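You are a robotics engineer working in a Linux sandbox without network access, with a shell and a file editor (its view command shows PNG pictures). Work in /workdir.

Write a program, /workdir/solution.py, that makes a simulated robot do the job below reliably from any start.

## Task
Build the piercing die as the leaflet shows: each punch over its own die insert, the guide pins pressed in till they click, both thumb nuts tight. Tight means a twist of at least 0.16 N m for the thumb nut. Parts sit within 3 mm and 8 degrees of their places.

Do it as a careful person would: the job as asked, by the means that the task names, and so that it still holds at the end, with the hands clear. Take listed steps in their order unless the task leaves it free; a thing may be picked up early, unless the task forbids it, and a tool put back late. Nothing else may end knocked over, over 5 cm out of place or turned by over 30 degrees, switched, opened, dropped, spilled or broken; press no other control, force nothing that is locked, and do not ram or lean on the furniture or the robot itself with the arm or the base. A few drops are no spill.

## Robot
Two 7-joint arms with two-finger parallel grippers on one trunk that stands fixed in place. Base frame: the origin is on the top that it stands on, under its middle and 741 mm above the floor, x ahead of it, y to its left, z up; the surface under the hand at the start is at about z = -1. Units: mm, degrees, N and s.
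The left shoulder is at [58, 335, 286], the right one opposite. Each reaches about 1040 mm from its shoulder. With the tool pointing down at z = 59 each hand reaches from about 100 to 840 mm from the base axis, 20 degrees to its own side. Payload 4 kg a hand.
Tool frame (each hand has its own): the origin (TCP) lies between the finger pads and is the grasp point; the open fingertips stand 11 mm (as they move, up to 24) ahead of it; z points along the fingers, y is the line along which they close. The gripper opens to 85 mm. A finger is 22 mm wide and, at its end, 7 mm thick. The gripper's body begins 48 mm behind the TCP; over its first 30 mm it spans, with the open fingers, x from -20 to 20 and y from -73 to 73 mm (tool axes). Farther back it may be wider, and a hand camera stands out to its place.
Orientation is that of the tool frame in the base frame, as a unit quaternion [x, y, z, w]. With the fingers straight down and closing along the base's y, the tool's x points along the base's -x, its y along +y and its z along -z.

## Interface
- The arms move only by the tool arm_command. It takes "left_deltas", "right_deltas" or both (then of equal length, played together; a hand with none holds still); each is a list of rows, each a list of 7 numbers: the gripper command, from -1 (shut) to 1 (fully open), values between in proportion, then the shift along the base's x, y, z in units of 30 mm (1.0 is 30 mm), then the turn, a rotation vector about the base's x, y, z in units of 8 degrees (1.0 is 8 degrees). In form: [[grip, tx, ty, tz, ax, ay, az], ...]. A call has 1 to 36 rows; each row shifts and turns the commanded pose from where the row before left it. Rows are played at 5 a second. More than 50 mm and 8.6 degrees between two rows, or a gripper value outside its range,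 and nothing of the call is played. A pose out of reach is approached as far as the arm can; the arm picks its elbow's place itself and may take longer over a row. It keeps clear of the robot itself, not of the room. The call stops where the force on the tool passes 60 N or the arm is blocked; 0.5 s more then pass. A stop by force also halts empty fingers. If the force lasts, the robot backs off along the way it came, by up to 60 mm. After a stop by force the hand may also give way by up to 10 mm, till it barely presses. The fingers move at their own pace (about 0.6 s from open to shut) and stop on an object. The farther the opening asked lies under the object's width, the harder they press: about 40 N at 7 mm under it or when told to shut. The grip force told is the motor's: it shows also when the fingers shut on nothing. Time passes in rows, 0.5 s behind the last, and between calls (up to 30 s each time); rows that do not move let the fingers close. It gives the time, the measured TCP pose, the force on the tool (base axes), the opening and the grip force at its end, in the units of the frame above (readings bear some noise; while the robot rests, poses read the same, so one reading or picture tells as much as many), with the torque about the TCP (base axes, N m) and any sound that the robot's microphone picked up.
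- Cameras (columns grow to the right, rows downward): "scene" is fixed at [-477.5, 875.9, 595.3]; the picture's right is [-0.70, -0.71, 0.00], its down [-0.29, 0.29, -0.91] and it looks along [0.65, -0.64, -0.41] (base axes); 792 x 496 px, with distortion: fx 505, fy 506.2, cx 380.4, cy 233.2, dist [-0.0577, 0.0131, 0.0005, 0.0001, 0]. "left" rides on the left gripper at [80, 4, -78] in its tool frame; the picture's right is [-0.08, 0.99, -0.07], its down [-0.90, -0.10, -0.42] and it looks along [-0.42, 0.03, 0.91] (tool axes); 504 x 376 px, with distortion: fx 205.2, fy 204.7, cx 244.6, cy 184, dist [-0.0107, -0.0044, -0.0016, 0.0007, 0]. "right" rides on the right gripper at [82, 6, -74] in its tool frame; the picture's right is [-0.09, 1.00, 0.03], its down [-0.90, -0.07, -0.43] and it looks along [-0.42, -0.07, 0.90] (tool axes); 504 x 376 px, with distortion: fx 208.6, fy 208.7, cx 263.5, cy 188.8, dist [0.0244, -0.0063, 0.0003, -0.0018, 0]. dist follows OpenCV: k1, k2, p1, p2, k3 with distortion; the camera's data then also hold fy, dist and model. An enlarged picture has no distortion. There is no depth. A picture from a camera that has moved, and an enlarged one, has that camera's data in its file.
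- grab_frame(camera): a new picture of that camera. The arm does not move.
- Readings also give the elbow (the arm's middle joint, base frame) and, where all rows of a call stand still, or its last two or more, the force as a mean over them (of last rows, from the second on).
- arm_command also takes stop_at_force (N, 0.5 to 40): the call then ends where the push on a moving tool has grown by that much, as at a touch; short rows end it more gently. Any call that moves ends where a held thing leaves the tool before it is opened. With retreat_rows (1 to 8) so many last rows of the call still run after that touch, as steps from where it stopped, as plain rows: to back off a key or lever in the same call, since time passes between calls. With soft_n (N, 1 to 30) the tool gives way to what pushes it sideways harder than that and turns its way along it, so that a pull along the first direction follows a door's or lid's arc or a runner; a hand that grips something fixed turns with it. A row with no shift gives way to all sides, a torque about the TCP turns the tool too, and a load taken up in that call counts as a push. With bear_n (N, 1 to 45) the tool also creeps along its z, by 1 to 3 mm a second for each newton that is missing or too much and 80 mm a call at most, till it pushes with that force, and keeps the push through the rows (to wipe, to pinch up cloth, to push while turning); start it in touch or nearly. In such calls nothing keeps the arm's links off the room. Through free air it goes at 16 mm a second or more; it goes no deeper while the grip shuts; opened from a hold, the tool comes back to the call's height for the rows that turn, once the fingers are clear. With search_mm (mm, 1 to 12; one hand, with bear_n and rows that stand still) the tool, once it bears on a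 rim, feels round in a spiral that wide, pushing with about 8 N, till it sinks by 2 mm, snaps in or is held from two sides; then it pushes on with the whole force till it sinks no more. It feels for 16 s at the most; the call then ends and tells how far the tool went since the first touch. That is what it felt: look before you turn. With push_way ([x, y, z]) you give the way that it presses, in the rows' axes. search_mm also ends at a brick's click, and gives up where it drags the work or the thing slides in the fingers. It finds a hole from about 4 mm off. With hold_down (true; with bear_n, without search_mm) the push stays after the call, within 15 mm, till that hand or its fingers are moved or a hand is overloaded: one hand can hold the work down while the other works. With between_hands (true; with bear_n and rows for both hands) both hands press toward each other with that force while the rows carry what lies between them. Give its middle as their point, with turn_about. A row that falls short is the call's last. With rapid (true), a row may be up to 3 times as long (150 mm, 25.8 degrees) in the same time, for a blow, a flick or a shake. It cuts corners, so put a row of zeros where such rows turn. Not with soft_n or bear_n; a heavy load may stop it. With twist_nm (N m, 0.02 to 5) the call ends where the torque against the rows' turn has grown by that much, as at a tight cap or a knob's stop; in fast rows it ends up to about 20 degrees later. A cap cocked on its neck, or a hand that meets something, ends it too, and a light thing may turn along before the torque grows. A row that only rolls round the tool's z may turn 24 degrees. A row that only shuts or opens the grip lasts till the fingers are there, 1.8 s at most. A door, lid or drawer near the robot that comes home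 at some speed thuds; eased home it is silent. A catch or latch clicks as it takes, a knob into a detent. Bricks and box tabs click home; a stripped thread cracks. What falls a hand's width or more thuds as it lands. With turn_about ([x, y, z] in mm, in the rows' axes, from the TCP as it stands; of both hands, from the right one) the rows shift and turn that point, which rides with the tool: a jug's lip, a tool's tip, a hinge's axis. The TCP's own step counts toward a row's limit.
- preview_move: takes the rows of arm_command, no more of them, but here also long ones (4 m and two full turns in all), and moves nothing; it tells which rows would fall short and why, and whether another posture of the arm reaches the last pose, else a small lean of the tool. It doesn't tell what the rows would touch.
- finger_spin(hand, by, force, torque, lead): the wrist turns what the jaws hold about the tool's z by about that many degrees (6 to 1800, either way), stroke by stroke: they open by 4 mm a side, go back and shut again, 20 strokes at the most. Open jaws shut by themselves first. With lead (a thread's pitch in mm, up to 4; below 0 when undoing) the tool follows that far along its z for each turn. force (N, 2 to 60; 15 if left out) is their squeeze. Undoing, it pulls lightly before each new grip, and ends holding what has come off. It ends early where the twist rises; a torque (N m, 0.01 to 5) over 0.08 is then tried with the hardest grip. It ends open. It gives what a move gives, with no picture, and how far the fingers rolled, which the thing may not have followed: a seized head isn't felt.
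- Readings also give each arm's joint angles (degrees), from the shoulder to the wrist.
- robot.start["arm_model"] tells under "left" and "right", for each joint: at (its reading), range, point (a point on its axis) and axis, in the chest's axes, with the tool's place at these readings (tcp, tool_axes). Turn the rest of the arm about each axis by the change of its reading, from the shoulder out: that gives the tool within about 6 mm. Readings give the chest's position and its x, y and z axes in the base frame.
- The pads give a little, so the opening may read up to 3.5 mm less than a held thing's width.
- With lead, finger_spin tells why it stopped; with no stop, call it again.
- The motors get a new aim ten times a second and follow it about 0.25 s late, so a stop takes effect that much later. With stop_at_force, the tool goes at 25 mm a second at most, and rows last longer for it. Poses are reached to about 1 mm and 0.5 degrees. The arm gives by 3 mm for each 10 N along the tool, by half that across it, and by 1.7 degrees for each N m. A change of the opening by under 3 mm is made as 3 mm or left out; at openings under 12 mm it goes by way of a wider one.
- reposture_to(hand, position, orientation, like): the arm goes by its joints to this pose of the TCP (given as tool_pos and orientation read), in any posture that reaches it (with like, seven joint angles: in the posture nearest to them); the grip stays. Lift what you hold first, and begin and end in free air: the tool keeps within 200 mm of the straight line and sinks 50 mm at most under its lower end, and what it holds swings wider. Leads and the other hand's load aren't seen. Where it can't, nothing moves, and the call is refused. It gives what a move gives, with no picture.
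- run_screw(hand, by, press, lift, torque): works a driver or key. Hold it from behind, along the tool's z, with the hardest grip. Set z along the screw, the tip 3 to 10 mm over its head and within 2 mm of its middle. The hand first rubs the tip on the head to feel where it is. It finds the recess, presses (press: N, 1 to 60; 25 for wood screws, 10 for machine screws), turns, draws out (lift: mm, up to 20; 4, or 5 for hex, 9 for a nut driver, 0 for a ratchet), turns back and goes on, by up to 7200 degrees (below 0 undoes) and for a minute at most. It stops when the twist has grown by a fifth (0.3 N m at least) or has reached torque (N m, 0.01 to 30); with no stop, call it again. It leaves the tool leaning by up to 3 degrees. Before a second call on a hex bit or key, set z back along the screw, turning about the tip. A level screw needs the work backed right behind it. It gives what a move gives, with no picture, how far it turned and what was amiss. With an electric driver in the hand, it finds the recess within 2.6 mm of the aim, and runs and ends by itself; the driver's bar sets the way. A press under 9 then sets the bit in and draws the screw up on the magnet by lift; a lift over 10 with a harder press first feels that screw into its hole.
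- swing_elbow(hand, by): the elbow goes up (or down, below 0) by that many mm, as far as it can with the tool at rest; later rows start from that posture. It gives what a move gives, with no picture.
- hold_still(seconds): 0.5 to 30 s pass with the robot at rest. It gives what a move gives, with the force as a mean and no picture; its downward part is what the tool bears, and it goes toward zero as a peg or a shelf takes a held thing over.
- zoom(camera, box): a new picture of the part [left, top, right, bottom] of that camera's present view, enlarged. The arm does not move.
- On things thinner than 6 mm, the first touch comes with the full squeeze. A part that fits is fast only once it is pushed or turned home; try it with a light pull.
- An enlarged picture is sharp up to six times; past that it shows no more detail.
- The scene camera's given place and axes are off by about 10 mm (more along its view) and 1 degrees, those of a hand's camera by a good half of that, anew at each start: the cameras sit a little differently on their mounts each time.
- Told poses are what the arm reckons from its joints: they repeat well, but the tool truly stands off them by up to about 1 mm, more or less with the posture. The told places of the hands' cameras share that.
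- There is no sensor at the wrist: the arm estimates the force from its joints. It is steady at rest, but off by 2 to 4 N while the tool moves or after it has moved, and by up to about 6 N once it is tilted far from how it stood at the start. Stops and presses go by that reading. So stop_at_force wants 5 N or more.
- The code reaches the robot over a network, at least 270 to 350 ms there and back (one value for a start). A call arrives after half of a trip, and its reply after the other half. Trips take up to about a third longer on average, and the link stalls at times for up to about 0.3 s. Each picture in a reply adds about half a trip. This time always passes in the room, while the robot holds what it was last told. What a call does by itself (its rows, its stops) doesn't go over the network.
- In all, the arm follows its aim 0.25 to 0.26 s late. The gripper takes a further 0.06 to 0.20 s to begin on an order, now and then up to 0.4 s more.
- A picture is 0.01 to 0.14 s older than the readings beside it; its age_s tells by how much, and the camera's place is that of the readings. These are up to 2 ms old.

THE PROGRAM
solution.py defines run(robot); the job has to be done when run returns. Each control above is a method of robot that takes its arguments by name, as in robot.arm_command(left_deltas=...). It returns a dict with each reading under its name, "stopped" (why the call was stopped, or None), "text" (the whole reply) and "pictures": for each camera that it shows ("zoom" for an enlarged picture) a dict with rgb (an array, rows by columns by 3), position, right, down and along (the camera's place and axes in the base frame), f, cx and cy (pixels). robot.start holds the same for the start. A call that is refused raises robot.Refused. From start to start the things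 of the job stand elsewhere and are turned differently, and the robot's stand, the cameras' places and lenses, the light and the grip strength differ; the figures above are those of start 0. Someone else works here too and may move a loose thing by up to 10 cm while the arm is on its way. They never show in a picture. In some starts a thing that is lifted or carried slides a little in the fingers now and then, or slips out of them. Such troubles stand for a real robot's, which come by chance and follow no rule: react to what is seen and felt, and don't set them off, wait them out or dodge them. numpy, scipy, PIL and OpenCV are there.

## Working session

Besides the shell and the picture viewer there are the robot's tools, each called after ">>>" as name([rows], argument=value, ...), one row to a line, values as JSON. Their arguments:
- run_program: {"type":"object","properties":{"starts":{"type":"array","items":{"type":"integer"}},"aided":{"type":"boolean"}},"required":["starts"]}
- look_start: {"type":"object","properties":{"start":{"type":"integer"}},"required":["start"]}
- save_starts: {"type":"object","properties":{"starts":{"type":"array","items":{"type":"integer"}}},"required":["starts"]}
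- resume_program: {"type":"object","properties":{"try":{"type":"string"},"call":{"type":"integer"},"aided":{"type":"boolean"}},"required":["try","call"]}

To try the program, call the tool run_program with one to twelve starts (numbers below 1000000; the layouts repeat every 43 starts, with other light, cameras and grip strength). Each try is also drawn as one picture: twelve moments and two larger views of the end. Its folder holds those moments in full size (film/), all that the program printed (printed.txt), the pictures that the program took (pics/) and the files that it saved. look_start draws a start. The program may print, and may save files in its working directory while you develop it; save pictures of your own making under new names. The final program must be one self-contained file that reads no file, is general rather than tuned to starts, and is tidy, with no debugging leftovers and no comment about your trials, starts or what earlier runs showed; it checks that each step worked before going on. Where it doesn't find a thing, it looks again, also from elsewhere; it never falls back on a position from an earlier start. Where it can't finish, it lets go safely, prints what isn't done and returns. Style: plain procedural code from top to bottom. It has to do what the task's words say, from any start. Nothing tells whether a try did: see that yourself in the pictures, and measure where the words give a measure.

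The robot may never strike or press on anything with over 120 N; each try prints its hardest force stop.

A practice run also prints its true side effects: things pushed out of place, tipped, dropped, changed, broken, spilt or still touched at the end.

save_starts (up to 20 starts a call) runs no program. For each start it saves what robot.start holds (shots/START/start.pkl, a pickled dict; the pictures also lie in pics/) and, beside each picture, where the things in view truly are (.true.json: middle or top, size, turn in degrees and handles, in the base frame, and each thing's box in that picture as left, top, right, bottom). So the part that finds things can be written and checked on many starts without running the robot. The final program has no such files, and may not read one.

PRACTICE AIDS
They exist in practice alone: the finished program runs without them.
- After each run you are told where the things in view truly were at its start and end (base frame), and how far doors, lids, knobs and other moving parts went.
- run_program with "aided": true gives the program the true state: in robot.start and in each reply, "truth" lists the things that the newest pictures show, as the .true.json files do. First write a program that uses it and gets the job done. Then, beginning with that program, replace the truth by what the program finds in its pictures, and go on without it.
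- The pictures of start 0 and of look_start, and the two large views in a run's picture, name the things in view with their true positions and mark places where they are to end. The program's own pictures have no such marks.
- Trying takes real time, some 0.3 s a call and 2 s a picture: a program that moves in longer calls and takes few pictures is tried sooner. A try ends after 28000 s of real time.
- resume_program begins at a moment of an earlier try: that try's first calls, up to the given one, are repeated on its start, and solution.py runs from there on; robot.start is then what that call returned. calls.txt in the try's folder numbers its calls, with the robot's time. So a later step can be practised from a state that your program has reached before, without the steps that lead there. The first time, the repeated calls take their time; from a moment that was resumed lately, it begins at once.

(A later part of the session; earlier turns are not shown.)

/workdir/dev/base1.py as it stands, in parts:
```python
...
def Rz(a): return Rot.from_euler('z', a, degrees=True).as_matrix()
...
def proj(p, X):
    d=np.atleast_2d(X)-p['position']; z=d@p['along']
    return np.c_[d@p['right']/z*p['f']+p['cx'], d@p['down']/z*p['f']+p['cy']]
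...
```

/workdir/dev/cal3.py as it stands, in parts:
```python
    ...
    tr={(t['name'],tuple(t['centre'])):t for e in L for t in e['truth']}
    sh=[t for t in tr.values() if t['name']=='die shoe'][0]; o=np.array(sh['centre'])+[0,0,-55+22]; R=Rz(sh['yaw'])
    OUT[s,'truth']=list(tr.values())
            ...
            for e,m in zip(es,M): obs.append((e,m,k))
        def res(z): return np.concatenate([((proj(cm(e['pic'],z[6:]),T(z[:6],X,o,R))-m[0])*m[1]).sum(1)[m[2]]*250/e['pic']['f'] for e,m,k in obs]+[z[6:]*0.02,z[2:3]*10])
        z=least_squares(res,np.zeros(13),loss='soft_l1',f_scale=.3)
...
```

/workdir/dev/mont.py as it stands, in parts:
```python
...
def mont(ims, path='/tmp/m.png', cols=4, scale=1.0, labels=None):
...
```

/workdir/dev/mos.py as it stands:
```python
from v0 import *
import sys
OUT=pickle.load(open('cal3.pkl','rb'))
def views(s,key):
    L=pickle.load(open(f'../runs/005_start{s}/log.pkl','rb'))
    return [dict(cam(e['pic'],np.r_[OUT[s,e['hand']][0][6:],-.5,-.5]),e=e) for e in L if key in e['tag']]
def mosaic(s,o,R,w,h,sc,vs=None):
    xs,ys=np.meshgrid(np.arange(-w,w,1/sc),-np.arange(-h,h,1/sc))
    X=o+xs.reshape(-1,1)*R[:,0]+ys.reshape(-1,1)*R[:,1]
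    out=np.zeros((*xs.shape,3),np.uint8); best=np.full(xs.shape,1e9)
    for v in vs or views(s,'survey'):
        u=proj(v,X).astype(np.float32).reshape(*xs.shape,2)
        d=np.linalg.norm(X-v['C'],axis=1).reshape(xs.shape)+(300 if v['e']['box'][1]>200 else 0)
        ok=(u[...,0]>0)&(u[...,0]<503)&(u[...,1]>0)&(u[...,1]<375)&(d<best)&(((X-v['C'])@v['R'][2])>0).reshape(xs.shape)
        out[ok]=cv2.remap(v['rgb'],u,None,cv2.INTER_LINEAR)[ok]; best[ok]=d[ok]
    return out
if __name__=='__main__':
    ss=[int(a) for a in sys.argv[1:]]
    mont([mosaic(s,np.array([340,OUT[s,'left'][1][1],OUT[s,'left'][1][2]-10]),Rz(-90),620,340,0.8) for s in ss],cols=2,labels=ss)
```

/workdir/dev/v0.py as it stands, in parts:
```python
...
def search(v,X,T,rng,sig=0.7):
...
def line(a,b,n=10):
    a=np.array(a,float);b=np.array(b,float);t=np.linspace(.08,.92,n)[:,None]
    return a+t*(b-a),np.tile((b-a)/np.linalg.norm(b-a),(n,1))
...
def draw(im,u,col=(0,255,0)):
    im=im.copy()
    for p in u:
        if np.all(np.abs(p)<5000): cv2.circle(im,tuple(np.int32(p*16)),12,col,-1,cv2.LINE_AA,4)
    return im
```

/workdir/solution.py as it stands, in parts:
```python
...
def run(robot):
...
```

View /tmp/m.png

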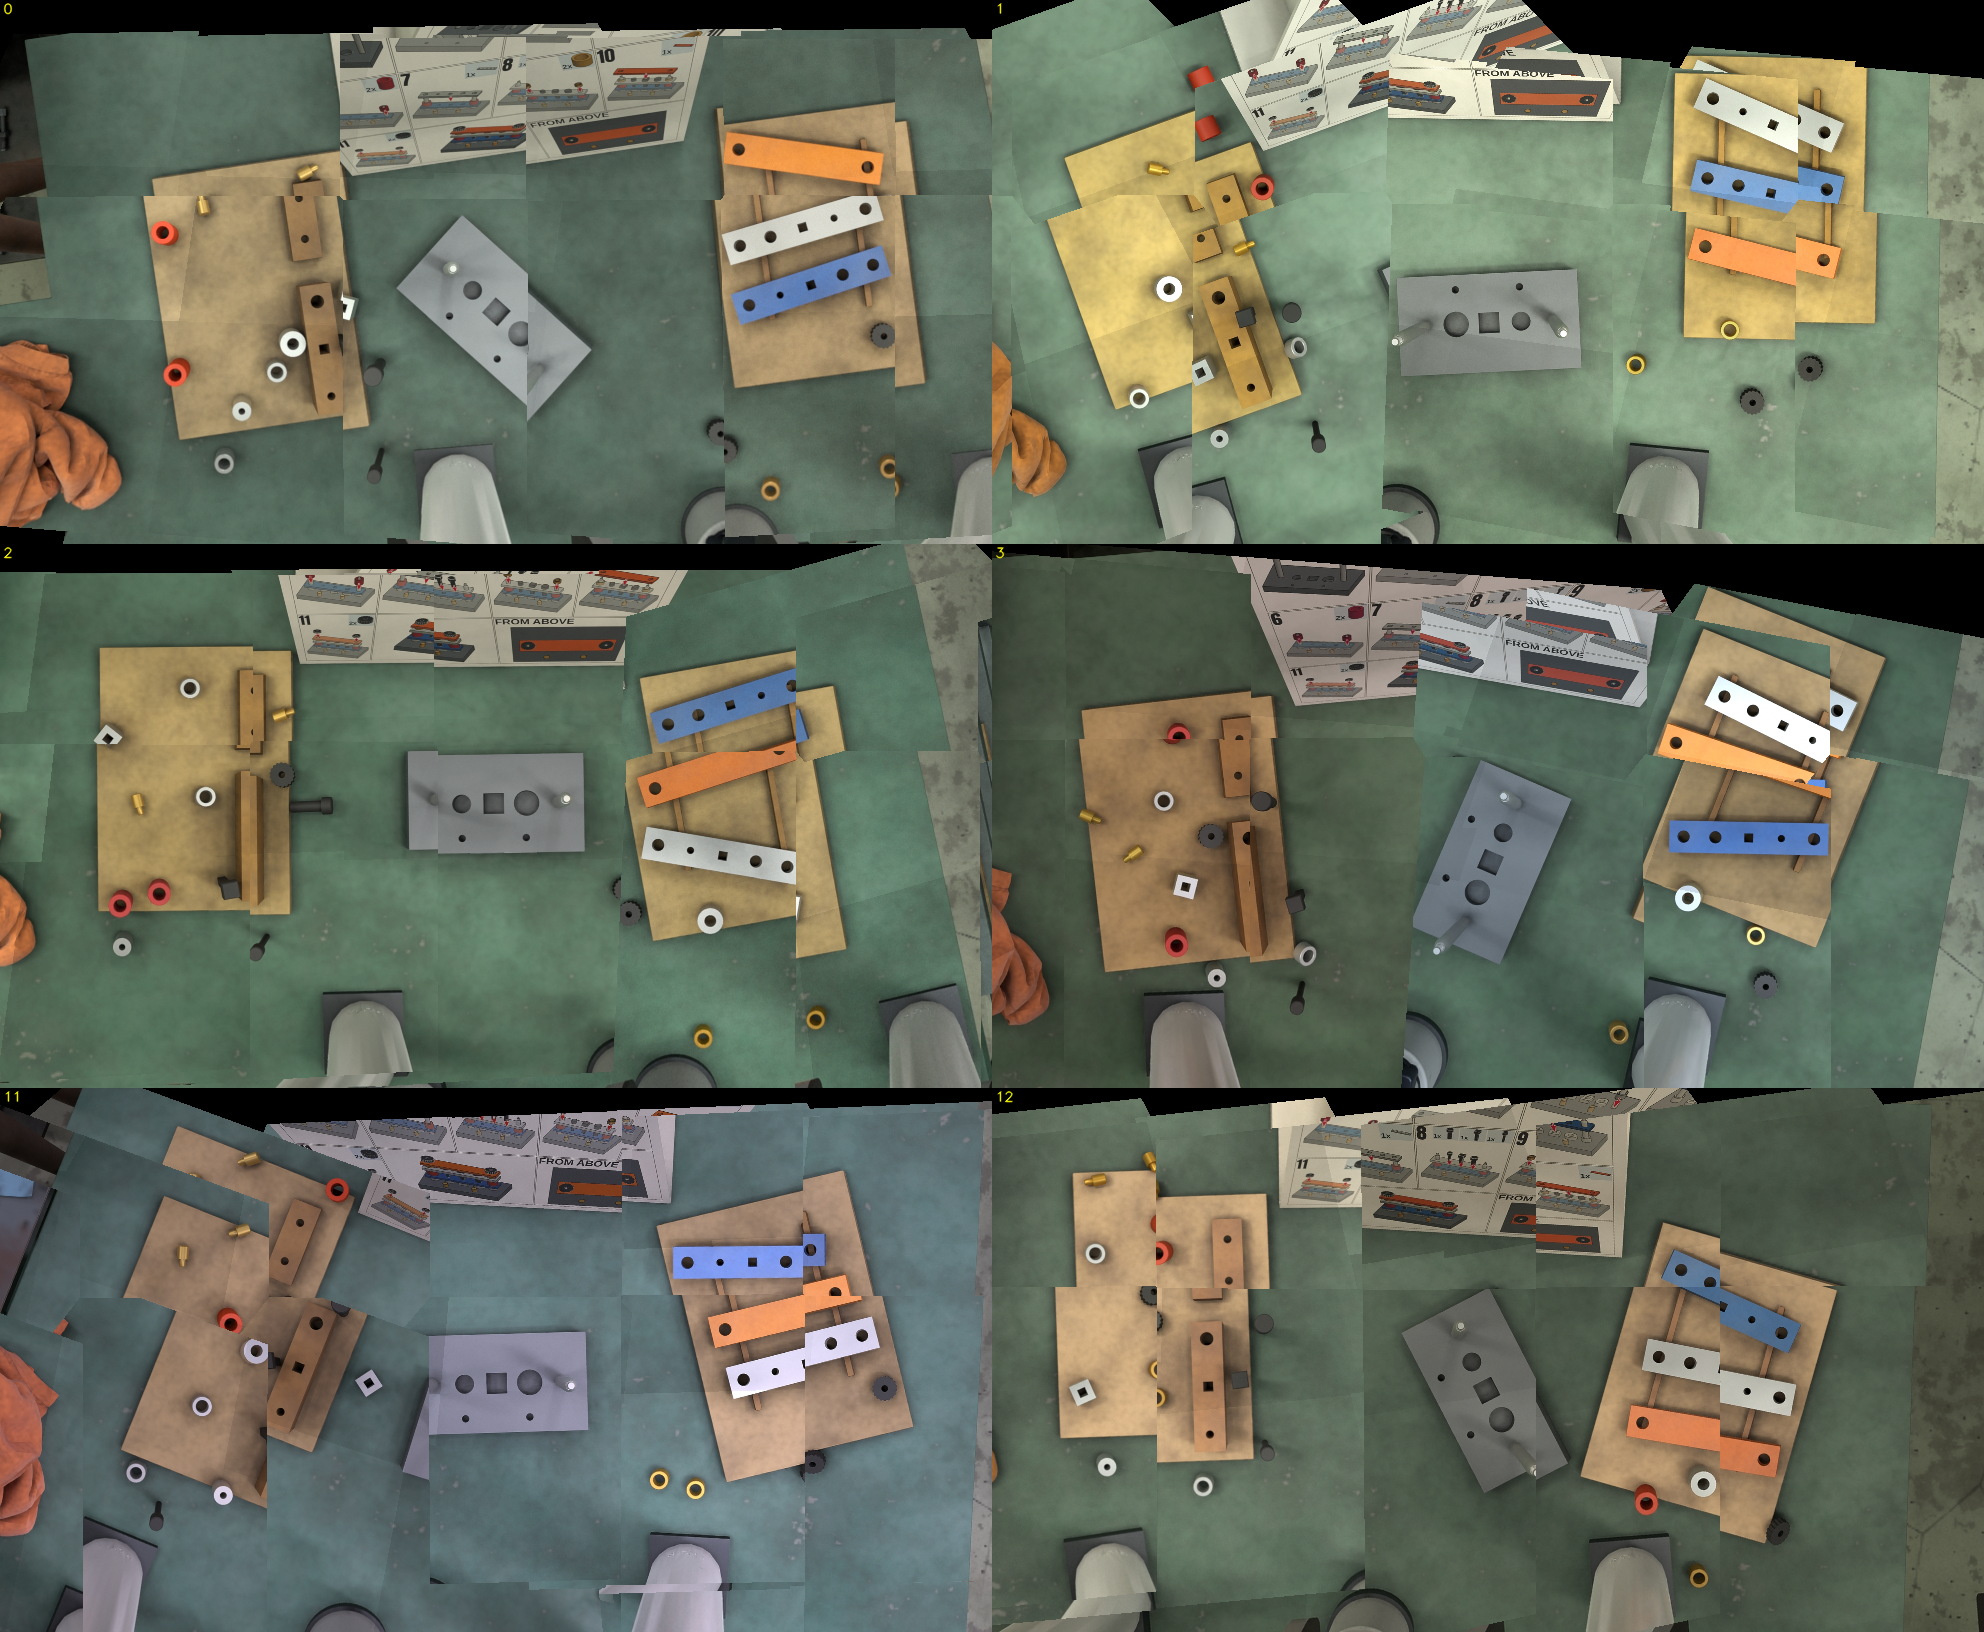

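```bash
cd /workdir/dev; sed -i 's/z\[2:3\]\*10\]/z[2:3]*100,z[5:6]*100]/' cal3.py; python3 cal3.py | head -8; cat > fing.py <<'EOF'
from mos import *
def tool(e):
    h=e['hand']; return np.array(e['state'][h+'_tool_pos']),Rot.from_quat(e['state'][h+'_orientation']).as_matrix(),e['state'][h+'_gripper_width']
if __name__=='__main__':
  ims=[];lab=[]
  for s in (1,11):
    for v in views(s,'left grip'):
        p,R,w=tool(v['e']); im=v['rgb']
        for sg in (-1,1):
            X=np.array([[11,sg*(w/2+d),z] for d in (0,7) for z in range(-25,26,5)])
            im=draw(im,proj(v,p+X@R.T))
        ims.append(im); lab.append(w)
  mont(ims,cols=3,labels=lab)
EOF
python3 fing.py
```

```text
0 left [-0.99 -0.39 -0.    0.18  0.21  0.  ] [ 3.11 -3.67 -1.76 -0.3  -0.42 -0.14 -0.33] 0.125
0 right [-0.81 -0.39 -0.    0.12  0.17  0.  ] [  0.38   1.07 -12.32  -0.13   0.39   0.63  -0.04] 0.156
1 left [ 0.04 -0.14  0.   -0.08  0.01  0.  ] [-9.37 -8.46 -5.05  0.16 -0.02 -0.24 -0.2 ] 0.095
1 right [ 0.14  0.18  0.    0.03 -0.24 -0.  ] [ 4.9  -0.89 13.31 -0.29  0.07 -0.45  0.16] 0.078
2 left [ 0.72  0.31 -0.   -0.05  0.19  0.  ] [-0.48 -6.45  2.05  0.02  0.55 -0.66  0.12] 0.086
2 right [ 0.38 -0.04 -0.    0.05  0.27  0.  ] [-4.09  4.69  1.06 -0.1   0.83 -0.37  0.14] 0.09
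3 left [-0.32 -0.51  0.    0.05 -0.18  0.  ] [ -2.29  -3.41 -19.7    0.26   0.16  -0.25   0.16] 0.096
3 right [-0.22 -0.61 -0.   -0.13 -0.09 -0.  ] [ 2.44  0.94 15.51 -0.24 -0.2  -0.43 -0.1 ] 0.11
```

View /tmp/m.png

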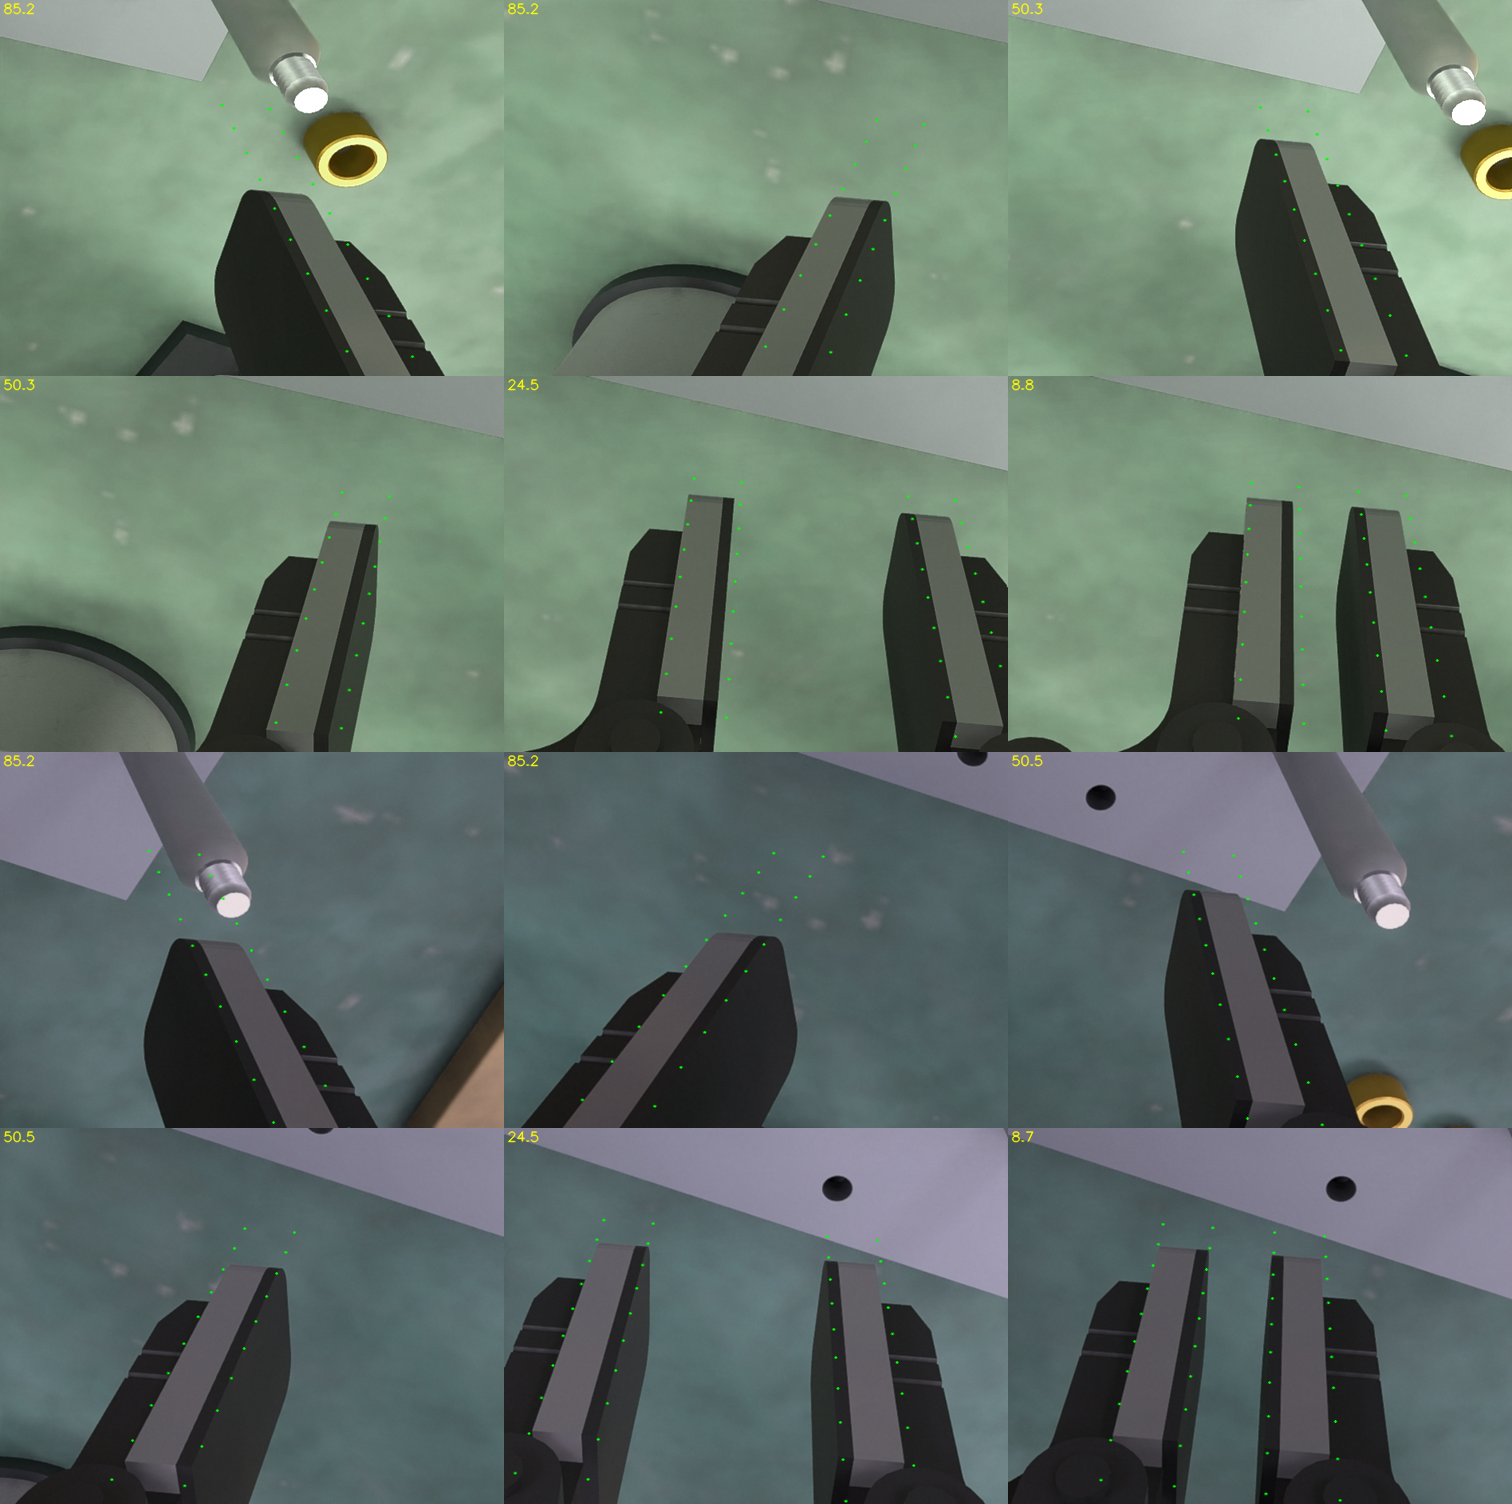

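```bash
cd /workdir/dev; python3 mos.py 9 14 15 18 19 7
```

```text
(no output)
```

View /tmp/m.png

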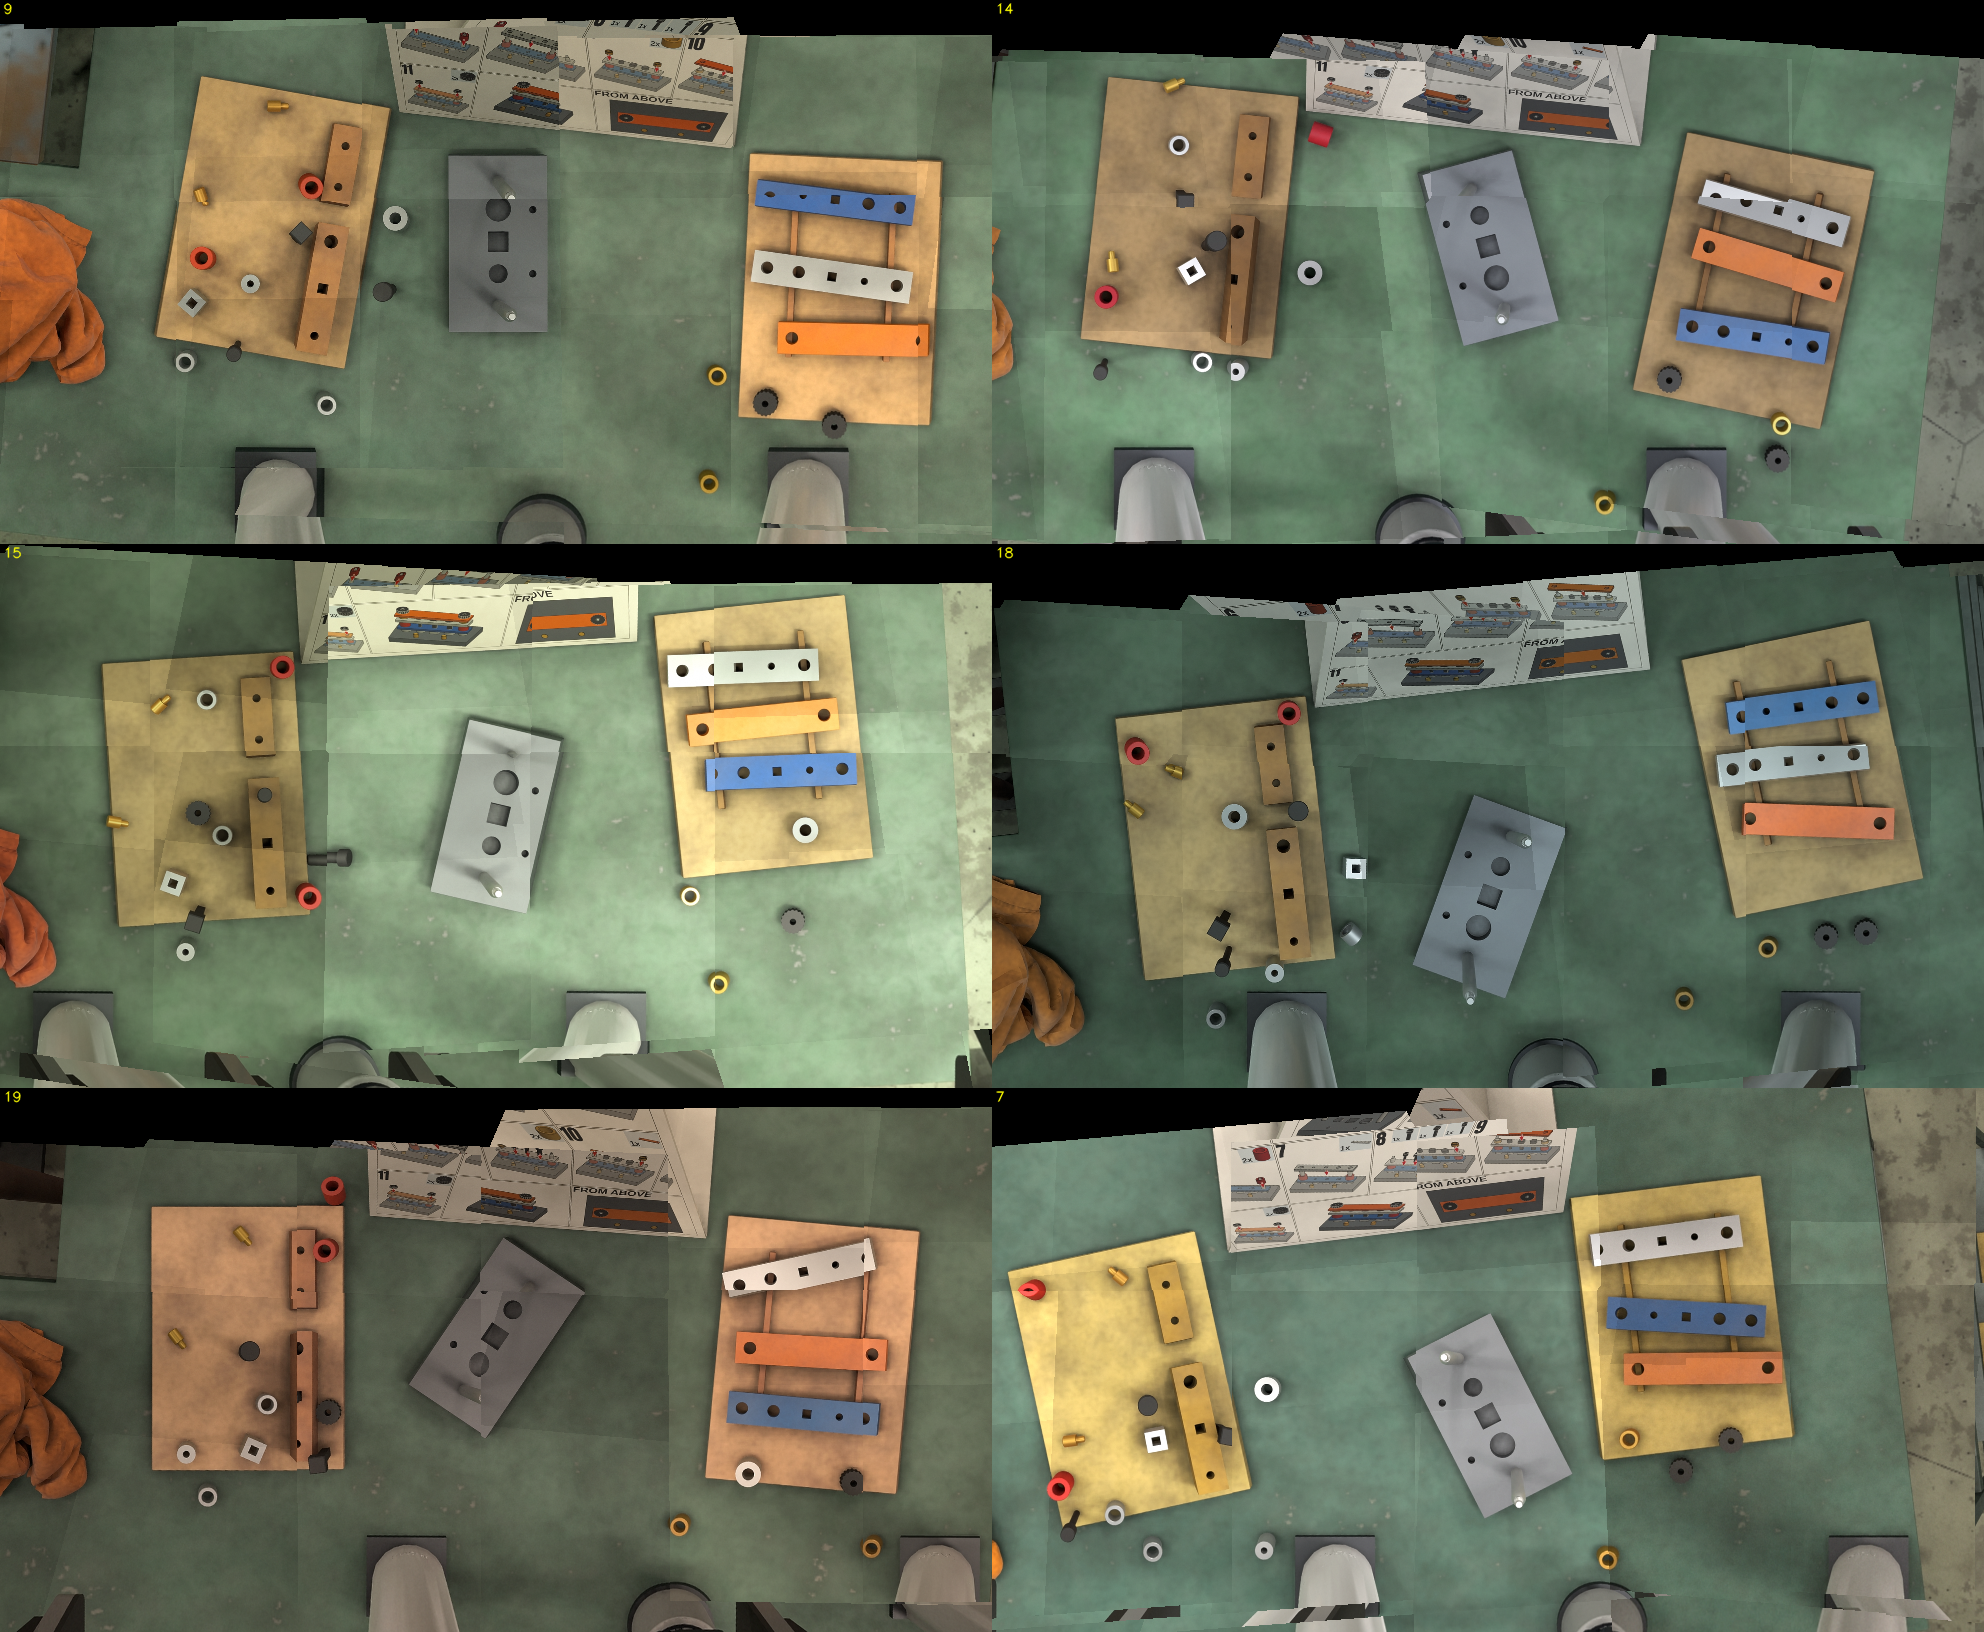

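```bash
cd /workdir/dev; python3 - <<'EOF'
from mos import *
ims=[]
for s in (0,2,12,18,19,14):
    L=pickle.load(open(f'../runs/005_start{s}/log.pkl','rb'))
    ims+=[e['pic']['rgb'][:,150:650] for e in L if e['tag']=='scene']
mont(ims,cols=4,scale=.8)
EOF
```

```text
(no output)
```

View /tmp/m.png

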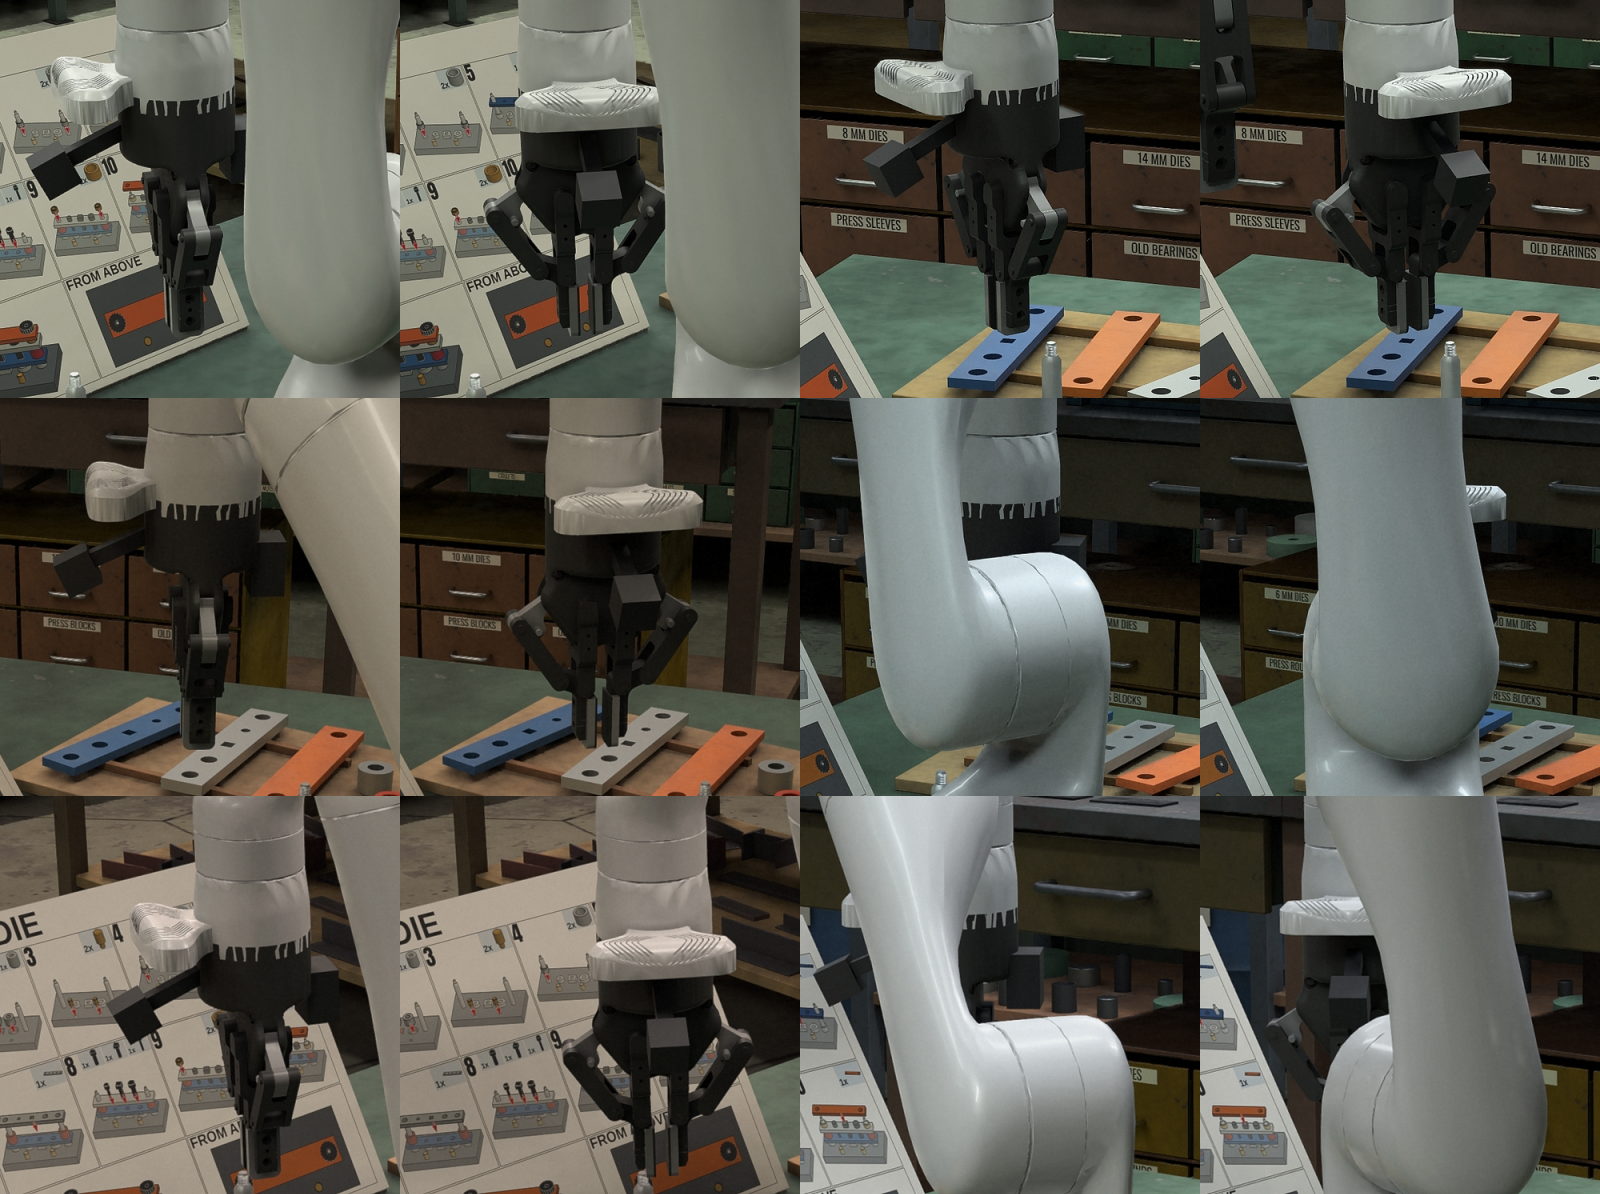

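```bash
cd /workdir/dev
cat > core.py <<'EOF'
import numpy as np, cv2
from scipy.spatial.transform import Rotation
def rod(radius, z0, z1, x=0.0, y=0.0): return (x, y, z0, z1, radius, 0.0)
def bar(half_x, half_y, z0, z1, x=0.0, y=0.0): return (x, y, z0, z1, half_x, half_y)
def unit(v): return v/(np.linalg.norm(v,axis=-1,keepdims=True)+1e-12)
def frame(position=(0,0,0), turn=(0,0,0)):
    T=np.eye(4); T[:3,3]=position; T[:3,:3]=cv2.Rodrigues(np.radians(np.array(turn,float)))[0]; return T
def apply(T,P): return np.asarray(P)@T[:3,:3].T+T[:3,3]
def local(T,P): return (np.asarray(P)-T[:3,3])@T[:3,:3]
def span(prism,o,d):
    x,y,z0,z1,a,b=prism
    d=np.where(abs(d)<1e-9,1e-9,d); o=o-(x,y,(z0+z1)/2)
    mid=-o/d; half=np.array([a,b,(z1-z0)/2])/abs(d)
    if b: return (mid-half).max(-1),(mid+half).min(-1)
    A=d[...,0]**2+d[...,1]**2; B=(o[...,0]*d[...,0]+o[...,1]*d[...,1])/A
    D=B*B-(o[...,0]**2+o[...,1]**2-a*a)/A; D=np.sign(D)*np.sqrt(abs(D))
    return np.maximum(-B-D,mid[...,2]-half[...,2]),np.minimum(-B+D,mid[...,2]+half[...,2])
def first_hit(shape,o,d,graze=1e-3):
    best=np.full(d.shape[:-1],np.inf); holes=[span(h,o,d) for h in shape['holes']]
    for s in shape['solids']:
        t0,t1=span(s,o,d)
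        for h0,h1 in holes: t0=np.where((h0<=t0+1e-3)&(h1>t0),h1,t0)
        best=np.where((t1>t0+graze)&(t0>0),np.minimum(best,t0),best)
    return best
def prism_edges(prism,eye,n):
    x,y,z0,z1,a,b=prism; zs=z0+(z1-z0)*np.linspace(.15,.85,6)
    if b:
        corners=np.array([(a,b),(-a,b),(-a,-b),(a,-b)]); sides=np.roll(corners,-1,0)-corners
        t=np.linspace(.08,.92,n//4)[:,None,None]; rim=(corners+t*sides).reshape(-1,2); way=np.tile(unit(sides),(n//4,1))
    else:
        t=np.arange(n)*2*np.pi/n; rim=a*np.c_[np.cos(t),np.sin(t)]; way=np.c_[-np.sin(t),np.cos(t)]
        t=np.arctan2(eye[1]-y,eye[0]-x)+np.arccos(min(1,a/np.hypot(eye[0]-x,eye[1]-y)))*np.array([-1,1]); corners=a*np.c_[np.cos(t),np.sin(t)]
    P=np.vstack([np.c_[rim,np.full(len(rim),z)] for z in (z0,z1)]+[np.c_[corners,np.full(len(corners),z)] for z in zs])+(x,y,0)
    T=np.zeros_like(P); T[:2*len(rim),:2]=np.vstack([way,way]); T[2*len(rim):,2]=1
    return P,T
def edges(shape,eye,n=40):
    E=[prism_edges(p,eye,n) for p in shape['solids']+shape['holes']]
    return np.vstack([e[0] for e in E]),np.vstack([e[1] for e in E])
def visible(shape,eye,P):
    dist=np.linalg.norm(P-eye,axis=1); return first_hit(shape,eye,(P-eye)/dist[:,None],.05)>dist-.1
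EOF
cat > meas.py <<'EOF'
from mos import *
from core import *
np.set_printoptions(precision=2,suppress=True,linewidth=170)
ring=lambda d:dict(solids=[rod(d[0],0,d[2])],holes=[rod(d[1],0,d[2])])
punch=lambda d:dict(solids=[rod(d[0],0,d[2]),rod(d[1],d[2],d[3])],holes=[])
plate=lambda d:dict(solids=[bar(d[0],d[1],0,d[2])],holes=[rod(d[4],0,d[2],-d[3]),rod(d[4],0,d[2],d[3])]+([rod(d[5],0,d[2],d[6]),bar(d[7],d[7],0,d[2],d[10]),rod(d[8],0,d[2],d[9])] if len(d)>5 else []))
M={'small round die insert':(ring,[11,4.5,22]),'large round die insert':(ring,[15,7.5,22]),
'square die insert':(lambda d:dict(solids=[bar(d[0],d[0],0,d[2])],holes=[bar(d[1],d[1],0,d[2])]),[12,5.5,22]),
'pillar spacer':(ring,[12,7.6,16]),'urethane spring':(ring,[13.5,7.6,25]),'pillar collar':(ring,[11.5,7.6,12.3]),
'small round piercing punch':(punch,[4,8,41,53]),'large round piercing punch':(punch,[7,11,41,53]),
'square piercing punch':(lambda d:dict(solids=[bar(d[0],d[0],0,d[2]),bar(d[1],d[1],d[2],d[3])],holes=[]),[5,9,41,53]),
'stripper plate':(plate,[95,19,8,78,7.6,4.6,-39.1,5.6,7.6,40,0]),'punch holder plate':(plate,[95,19,10,78,7.6,4.6,-39.1,5.6,7.6,40,0]),'backing plate':(plate,[95,19,8,78,7.6])}
if __name__=='__main__':
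  res_={k:[] for k in M}; ims=[]
  for s in (0,9,11,12,18,19):
    V=views(s,'survey')
    for t in OUT[s,'truth']:
        c=np.array(t['centre'])
        vs=[v for v in V if (abs(proj(v,c)[0]-(252,188))<(225,160)).all() and v['e']['box'][1]<200]
        vs=sorted(vs,key=lambda v:np.linalg.norm(v['C']-c))[:6]
        if t['name'] in('guide pin','thumb nut','square piercing punch','pillar collar') and s in (9,11,18):
            for v in vs[:1]+vs[-1:]: ims.append(cv2.getRectSubPix(v['rgb'],(80,80),tuple(proj(v,c)[0])))
        if t['name'] not in M or t['tilt'] or not vs: continue
        fn,d0=M[t['name']]; d0=np.array(d0,float); T0=frame(c-[0,0,t['size'][2]/2],(0,0,t['yaw']))
        z=np.r_[np.zeros(4),d0,np.zeros(2*len(vs))]; nd=len(d0)
        def pts(z,k):
            T=T0@frame(z[:3],(0,0,z[3])); eye=local(T,vs[k]['C']); P,D=edges(fn(z[4:4+nd]),eye); return T,eye,P,D,dict(vs[k],c=vs[k]['c']+z[4+nd+2*k:6+nd+2*k])
        for rng,pw in ((4,10),(3,10),(2,1),(1.5,.3)):
            ms=[]
            for k in range(len(vs)):
                T,eye,P,D,v=pts(z,k); u,n,ok=search(v,apply(T,P),D@T[:3,:3].T,rng); ms.append((u,n,ok&visible(fn(z[4:4+nd]),eye,P)))
            def res(z):
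                out=[(z[4:4+nd]-d0)*pw,z[4+nd:]*.5]
                for k,(u,n,ok) in enumerate(ms):
                    T,eye,P,D,v=pts(z,k); out.append(((proj(v,apply(T,P))-u)*n).sum(1)[ok])
                return np.concatenate(out)
            z=least_squares(res,z,loss='soft_l1',f_scale=.3,max_nfev=4).x
        res_[t['name']].append(z[:4+nd])
  for k,v in res_.items(): print(k.ljust(27),len(v),np.median(v,0),np.std(v,0))
  mont(ims,cols=10,scale=2)
EOF
time python3 meas.py
```

```text
small round die insert      6 [ 0.28 -0.    0.7  -0.   10.96  4.01 21.93] [0.7  0.75 0.24 0.   0.05 0.21 0.25]
large round die insert      6 [ 0.34  0.53  0.69 -0.09 15.    6.96 21.6 ] [0.65 0.95 1.1  2.47 0.08 0.13 0.67]
square die insert           6 [-0.37 -0.29  0.93 -0.22 12.09  5.03 21.68] [0.58 0.94 1.76 0.4  0.05 0.09 1.07]
pillar spacer               11 [ 0.07 -0.15  0.72 -0.   11.79  7.46 15.54] [0.49 0.92 0.67 3.11 0.14 0.13 0.57]
urethane spring             11 [-0.43  0.    0.75 -0.   13.35  7.55 24.53] [0.55 0.51 0.84 2.73 0.1  0.11 0.46]
pillar collar               12 [ 0.19 -0.34  0.84  0.05 11.24  7.44 11.69] [1.15 0.64 1.36 3.96 0.12 0.18 0.27]
small round piercing punch  6 [ 0.    0.22  0.    0.    4.    8.   41.   53.  ] [0.65 0.55 0.85 6.1  0.17 0.05 0.01 0.08]
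large round piercing punch  6 [-0.45  0.32  0.91 -0.    6.69 10.93 41.   52.46] [0.54 0.61 0.81 0.   0.32 0.09 0.59 0.82]
square piercing punch       6 [ 0.35  0.03  2.51  0.18  4.96  9.02 39.58 50.45] [0.57 0.44 0.55 0.3  0.1  0.08 0.21 0.13]
stripper plate              6 [ -0.1    0.01   0.7   -0.16  95.09  19.05   7.92  78.     7.33   4.3  -39.03   5.38   7.31  39.97  -0.01] [0.57 0.82 1.5  0.35 0.26 0.07 0.11 0.22 0.11 0.13 0.13 0.09 0.09 0.1  0.04]
punch holder plate          6 [ -0.03   0.06   0.42  -0.    95.1   19.09   9.91  78.06   7.28   4.26 -38.97   5.37   7.28  40.13  -0.  ] [0.72 0.83 1.16 0.44 0.31 0.06 0.1  0.24 0.07 0.07 0.17 0.07 0.08 0.11 0.13]
backing plate               6 [ 0.6  -0.61  0.91 -0.12 94.76 18.77  7.56 77.96  7.54] [0.98 1.02 0.53 0.23 0.23 0.02 0.1  0.2  0.07]
real	0m27.020s
user	0m45.365s
sys	0m0.395s
```

View /tmp/m.png

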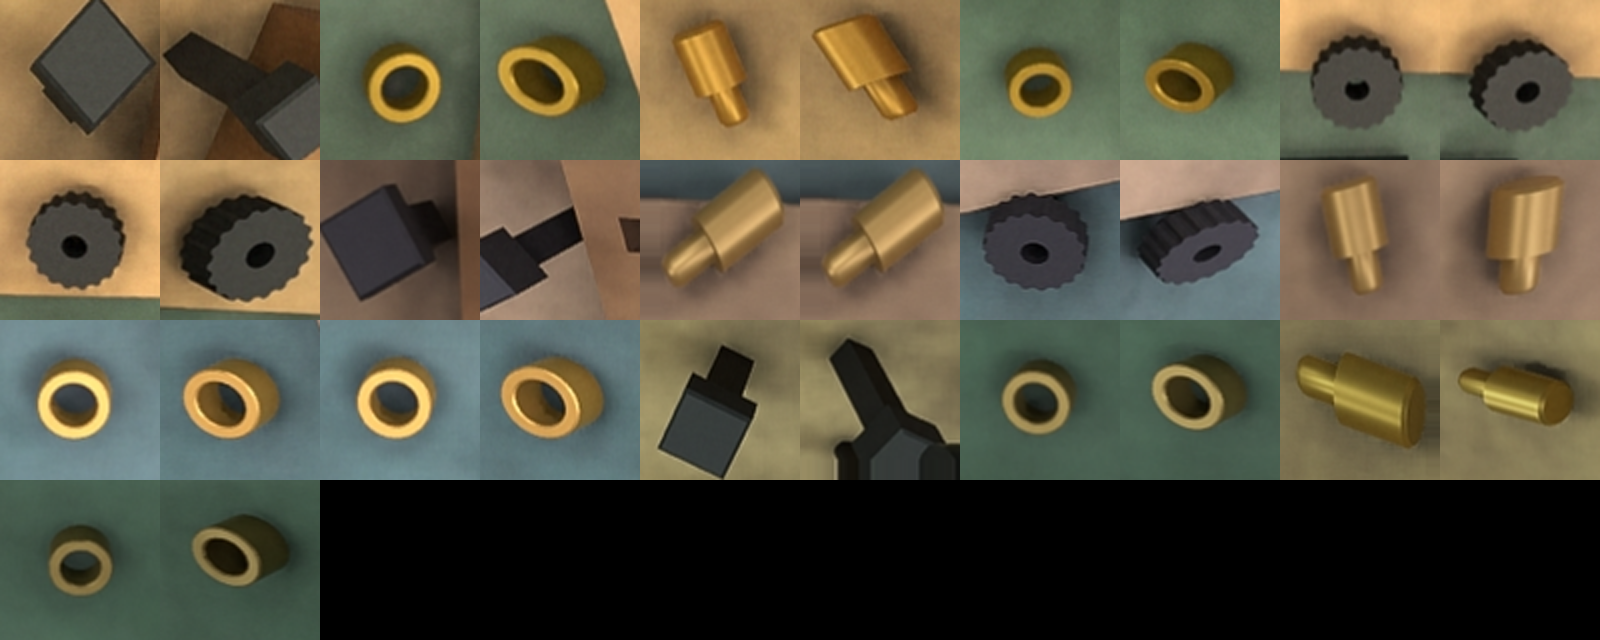

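```bash
cd /workdir/dev; cat > meas2.py <<'EOF'
from meas import *
def fitdims(fn,d0,T0,vs,dof=(0,1,2,5),n=40,stages=((8,10),(6,1),(4,.3),(2,.1),(1.5,.1)),sw=.5):
    d0=np.array(d0,float); nd=len(d0); nq=len(dof); z=np.r_[np.zeros(nq),d0,np.zeros(2*len(vs))]
    def pts(z,k):
        q=np.zeros(6); q[list(dof)]=z[:nq]
        T=T0@frame(q[:3],q[3:]); eye=local(T,vs[k]['C']); P,D=edges(fn(z[nq:nq+nd]),eye,n); return T,eye,P,D,dict(vs[k],c=vs[k]['c']+z[nq+nd+2*k:nq+2+nd+2*k])
    for rng,pw in stages:
        ms=[]
        for k in range(len(vs)):
            T,eye,P,D,v=pts(z,k); u,nn,ok=search(v,apply(T,P),D@T[:3,:3].T,rng); ms.append((u,nn,ok&visible(fn(z[nq:nq+nd]),eye,P)))
        def res(z):
            out=[(z[nq:nq+nd]-d0)*pw,z[nq+nd:]*sw]
            for k,(u,nn,ok) in enumerate(ms):
                T,eye,P,D,v=pts(z,k); out.append(((proj(v,apply(T,P))-u)*nn).sum(1)[ok])
            return np.concatenate(out)
        z=least_squares(res,z,loss='soft_l1',f_scale=.3,max_nfev=5).x
    ims=[]
    for k in range(len(vs)):
        T,eye,P,D,v=pts(z,k); ims.append(draw(v['rgb'],proj(v,apply(T,P[visible(fn(z[nq:nq+nd]),eye,P)]))))
    return z[:nq+nd],T,ims
def near(V,c,n=6,m=(225,160)):
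    vs=[v for v in V if (abs(proj(v,c)[0]-(252,188))<m).all() and v['e']['box'][1]<200]
    return sorted(vs,key=lambda v:np.linalg.norm(v['C']-c))[:n]
if __name__=='__main__':
    V=views(9,'survey'); ims=[]
    for o,yaw in (([402,338,33],-100),([402,338,15],-100),([318,-371,11],-92)):
        im=mosaic(9,np.array(o),Rz(yaw+90),190,140,2,V)
        for x in range(0,760,20): cv2.line(im,(x,277-3*((x-380)%100==0)),(x,283),(255,255,255))
        for y in range(0,560,20): cv2.line(im,(377-3*((y-280)%100==0),y),(383,y),(255,255,255))
        ims.append(im)
    ims+=[v['rgb'] for v in views(3,'left wide 5')+views(3,'right wide 5')+views(18,'left wide 5')]
    mont(ims,cols=3,scale=.85)
    print([t for s in (9,14,18,0,3,1,2) for t in OUT[s,'truth'] if t['name'] not in M and t['name'] not in('die shoe','guide pin','thumb nut')][:8])
EOF
python3 meas2.py
```

```text
[{'name': 'piercing die leaflet', 'centre': [613.0, -38.0, 123.0], 'size': [420.0, 193.0, 265.0], 'yaw': -96.0, 'tilt': 0, 'foot_top_z': [-9.0, 256.0]}]
```

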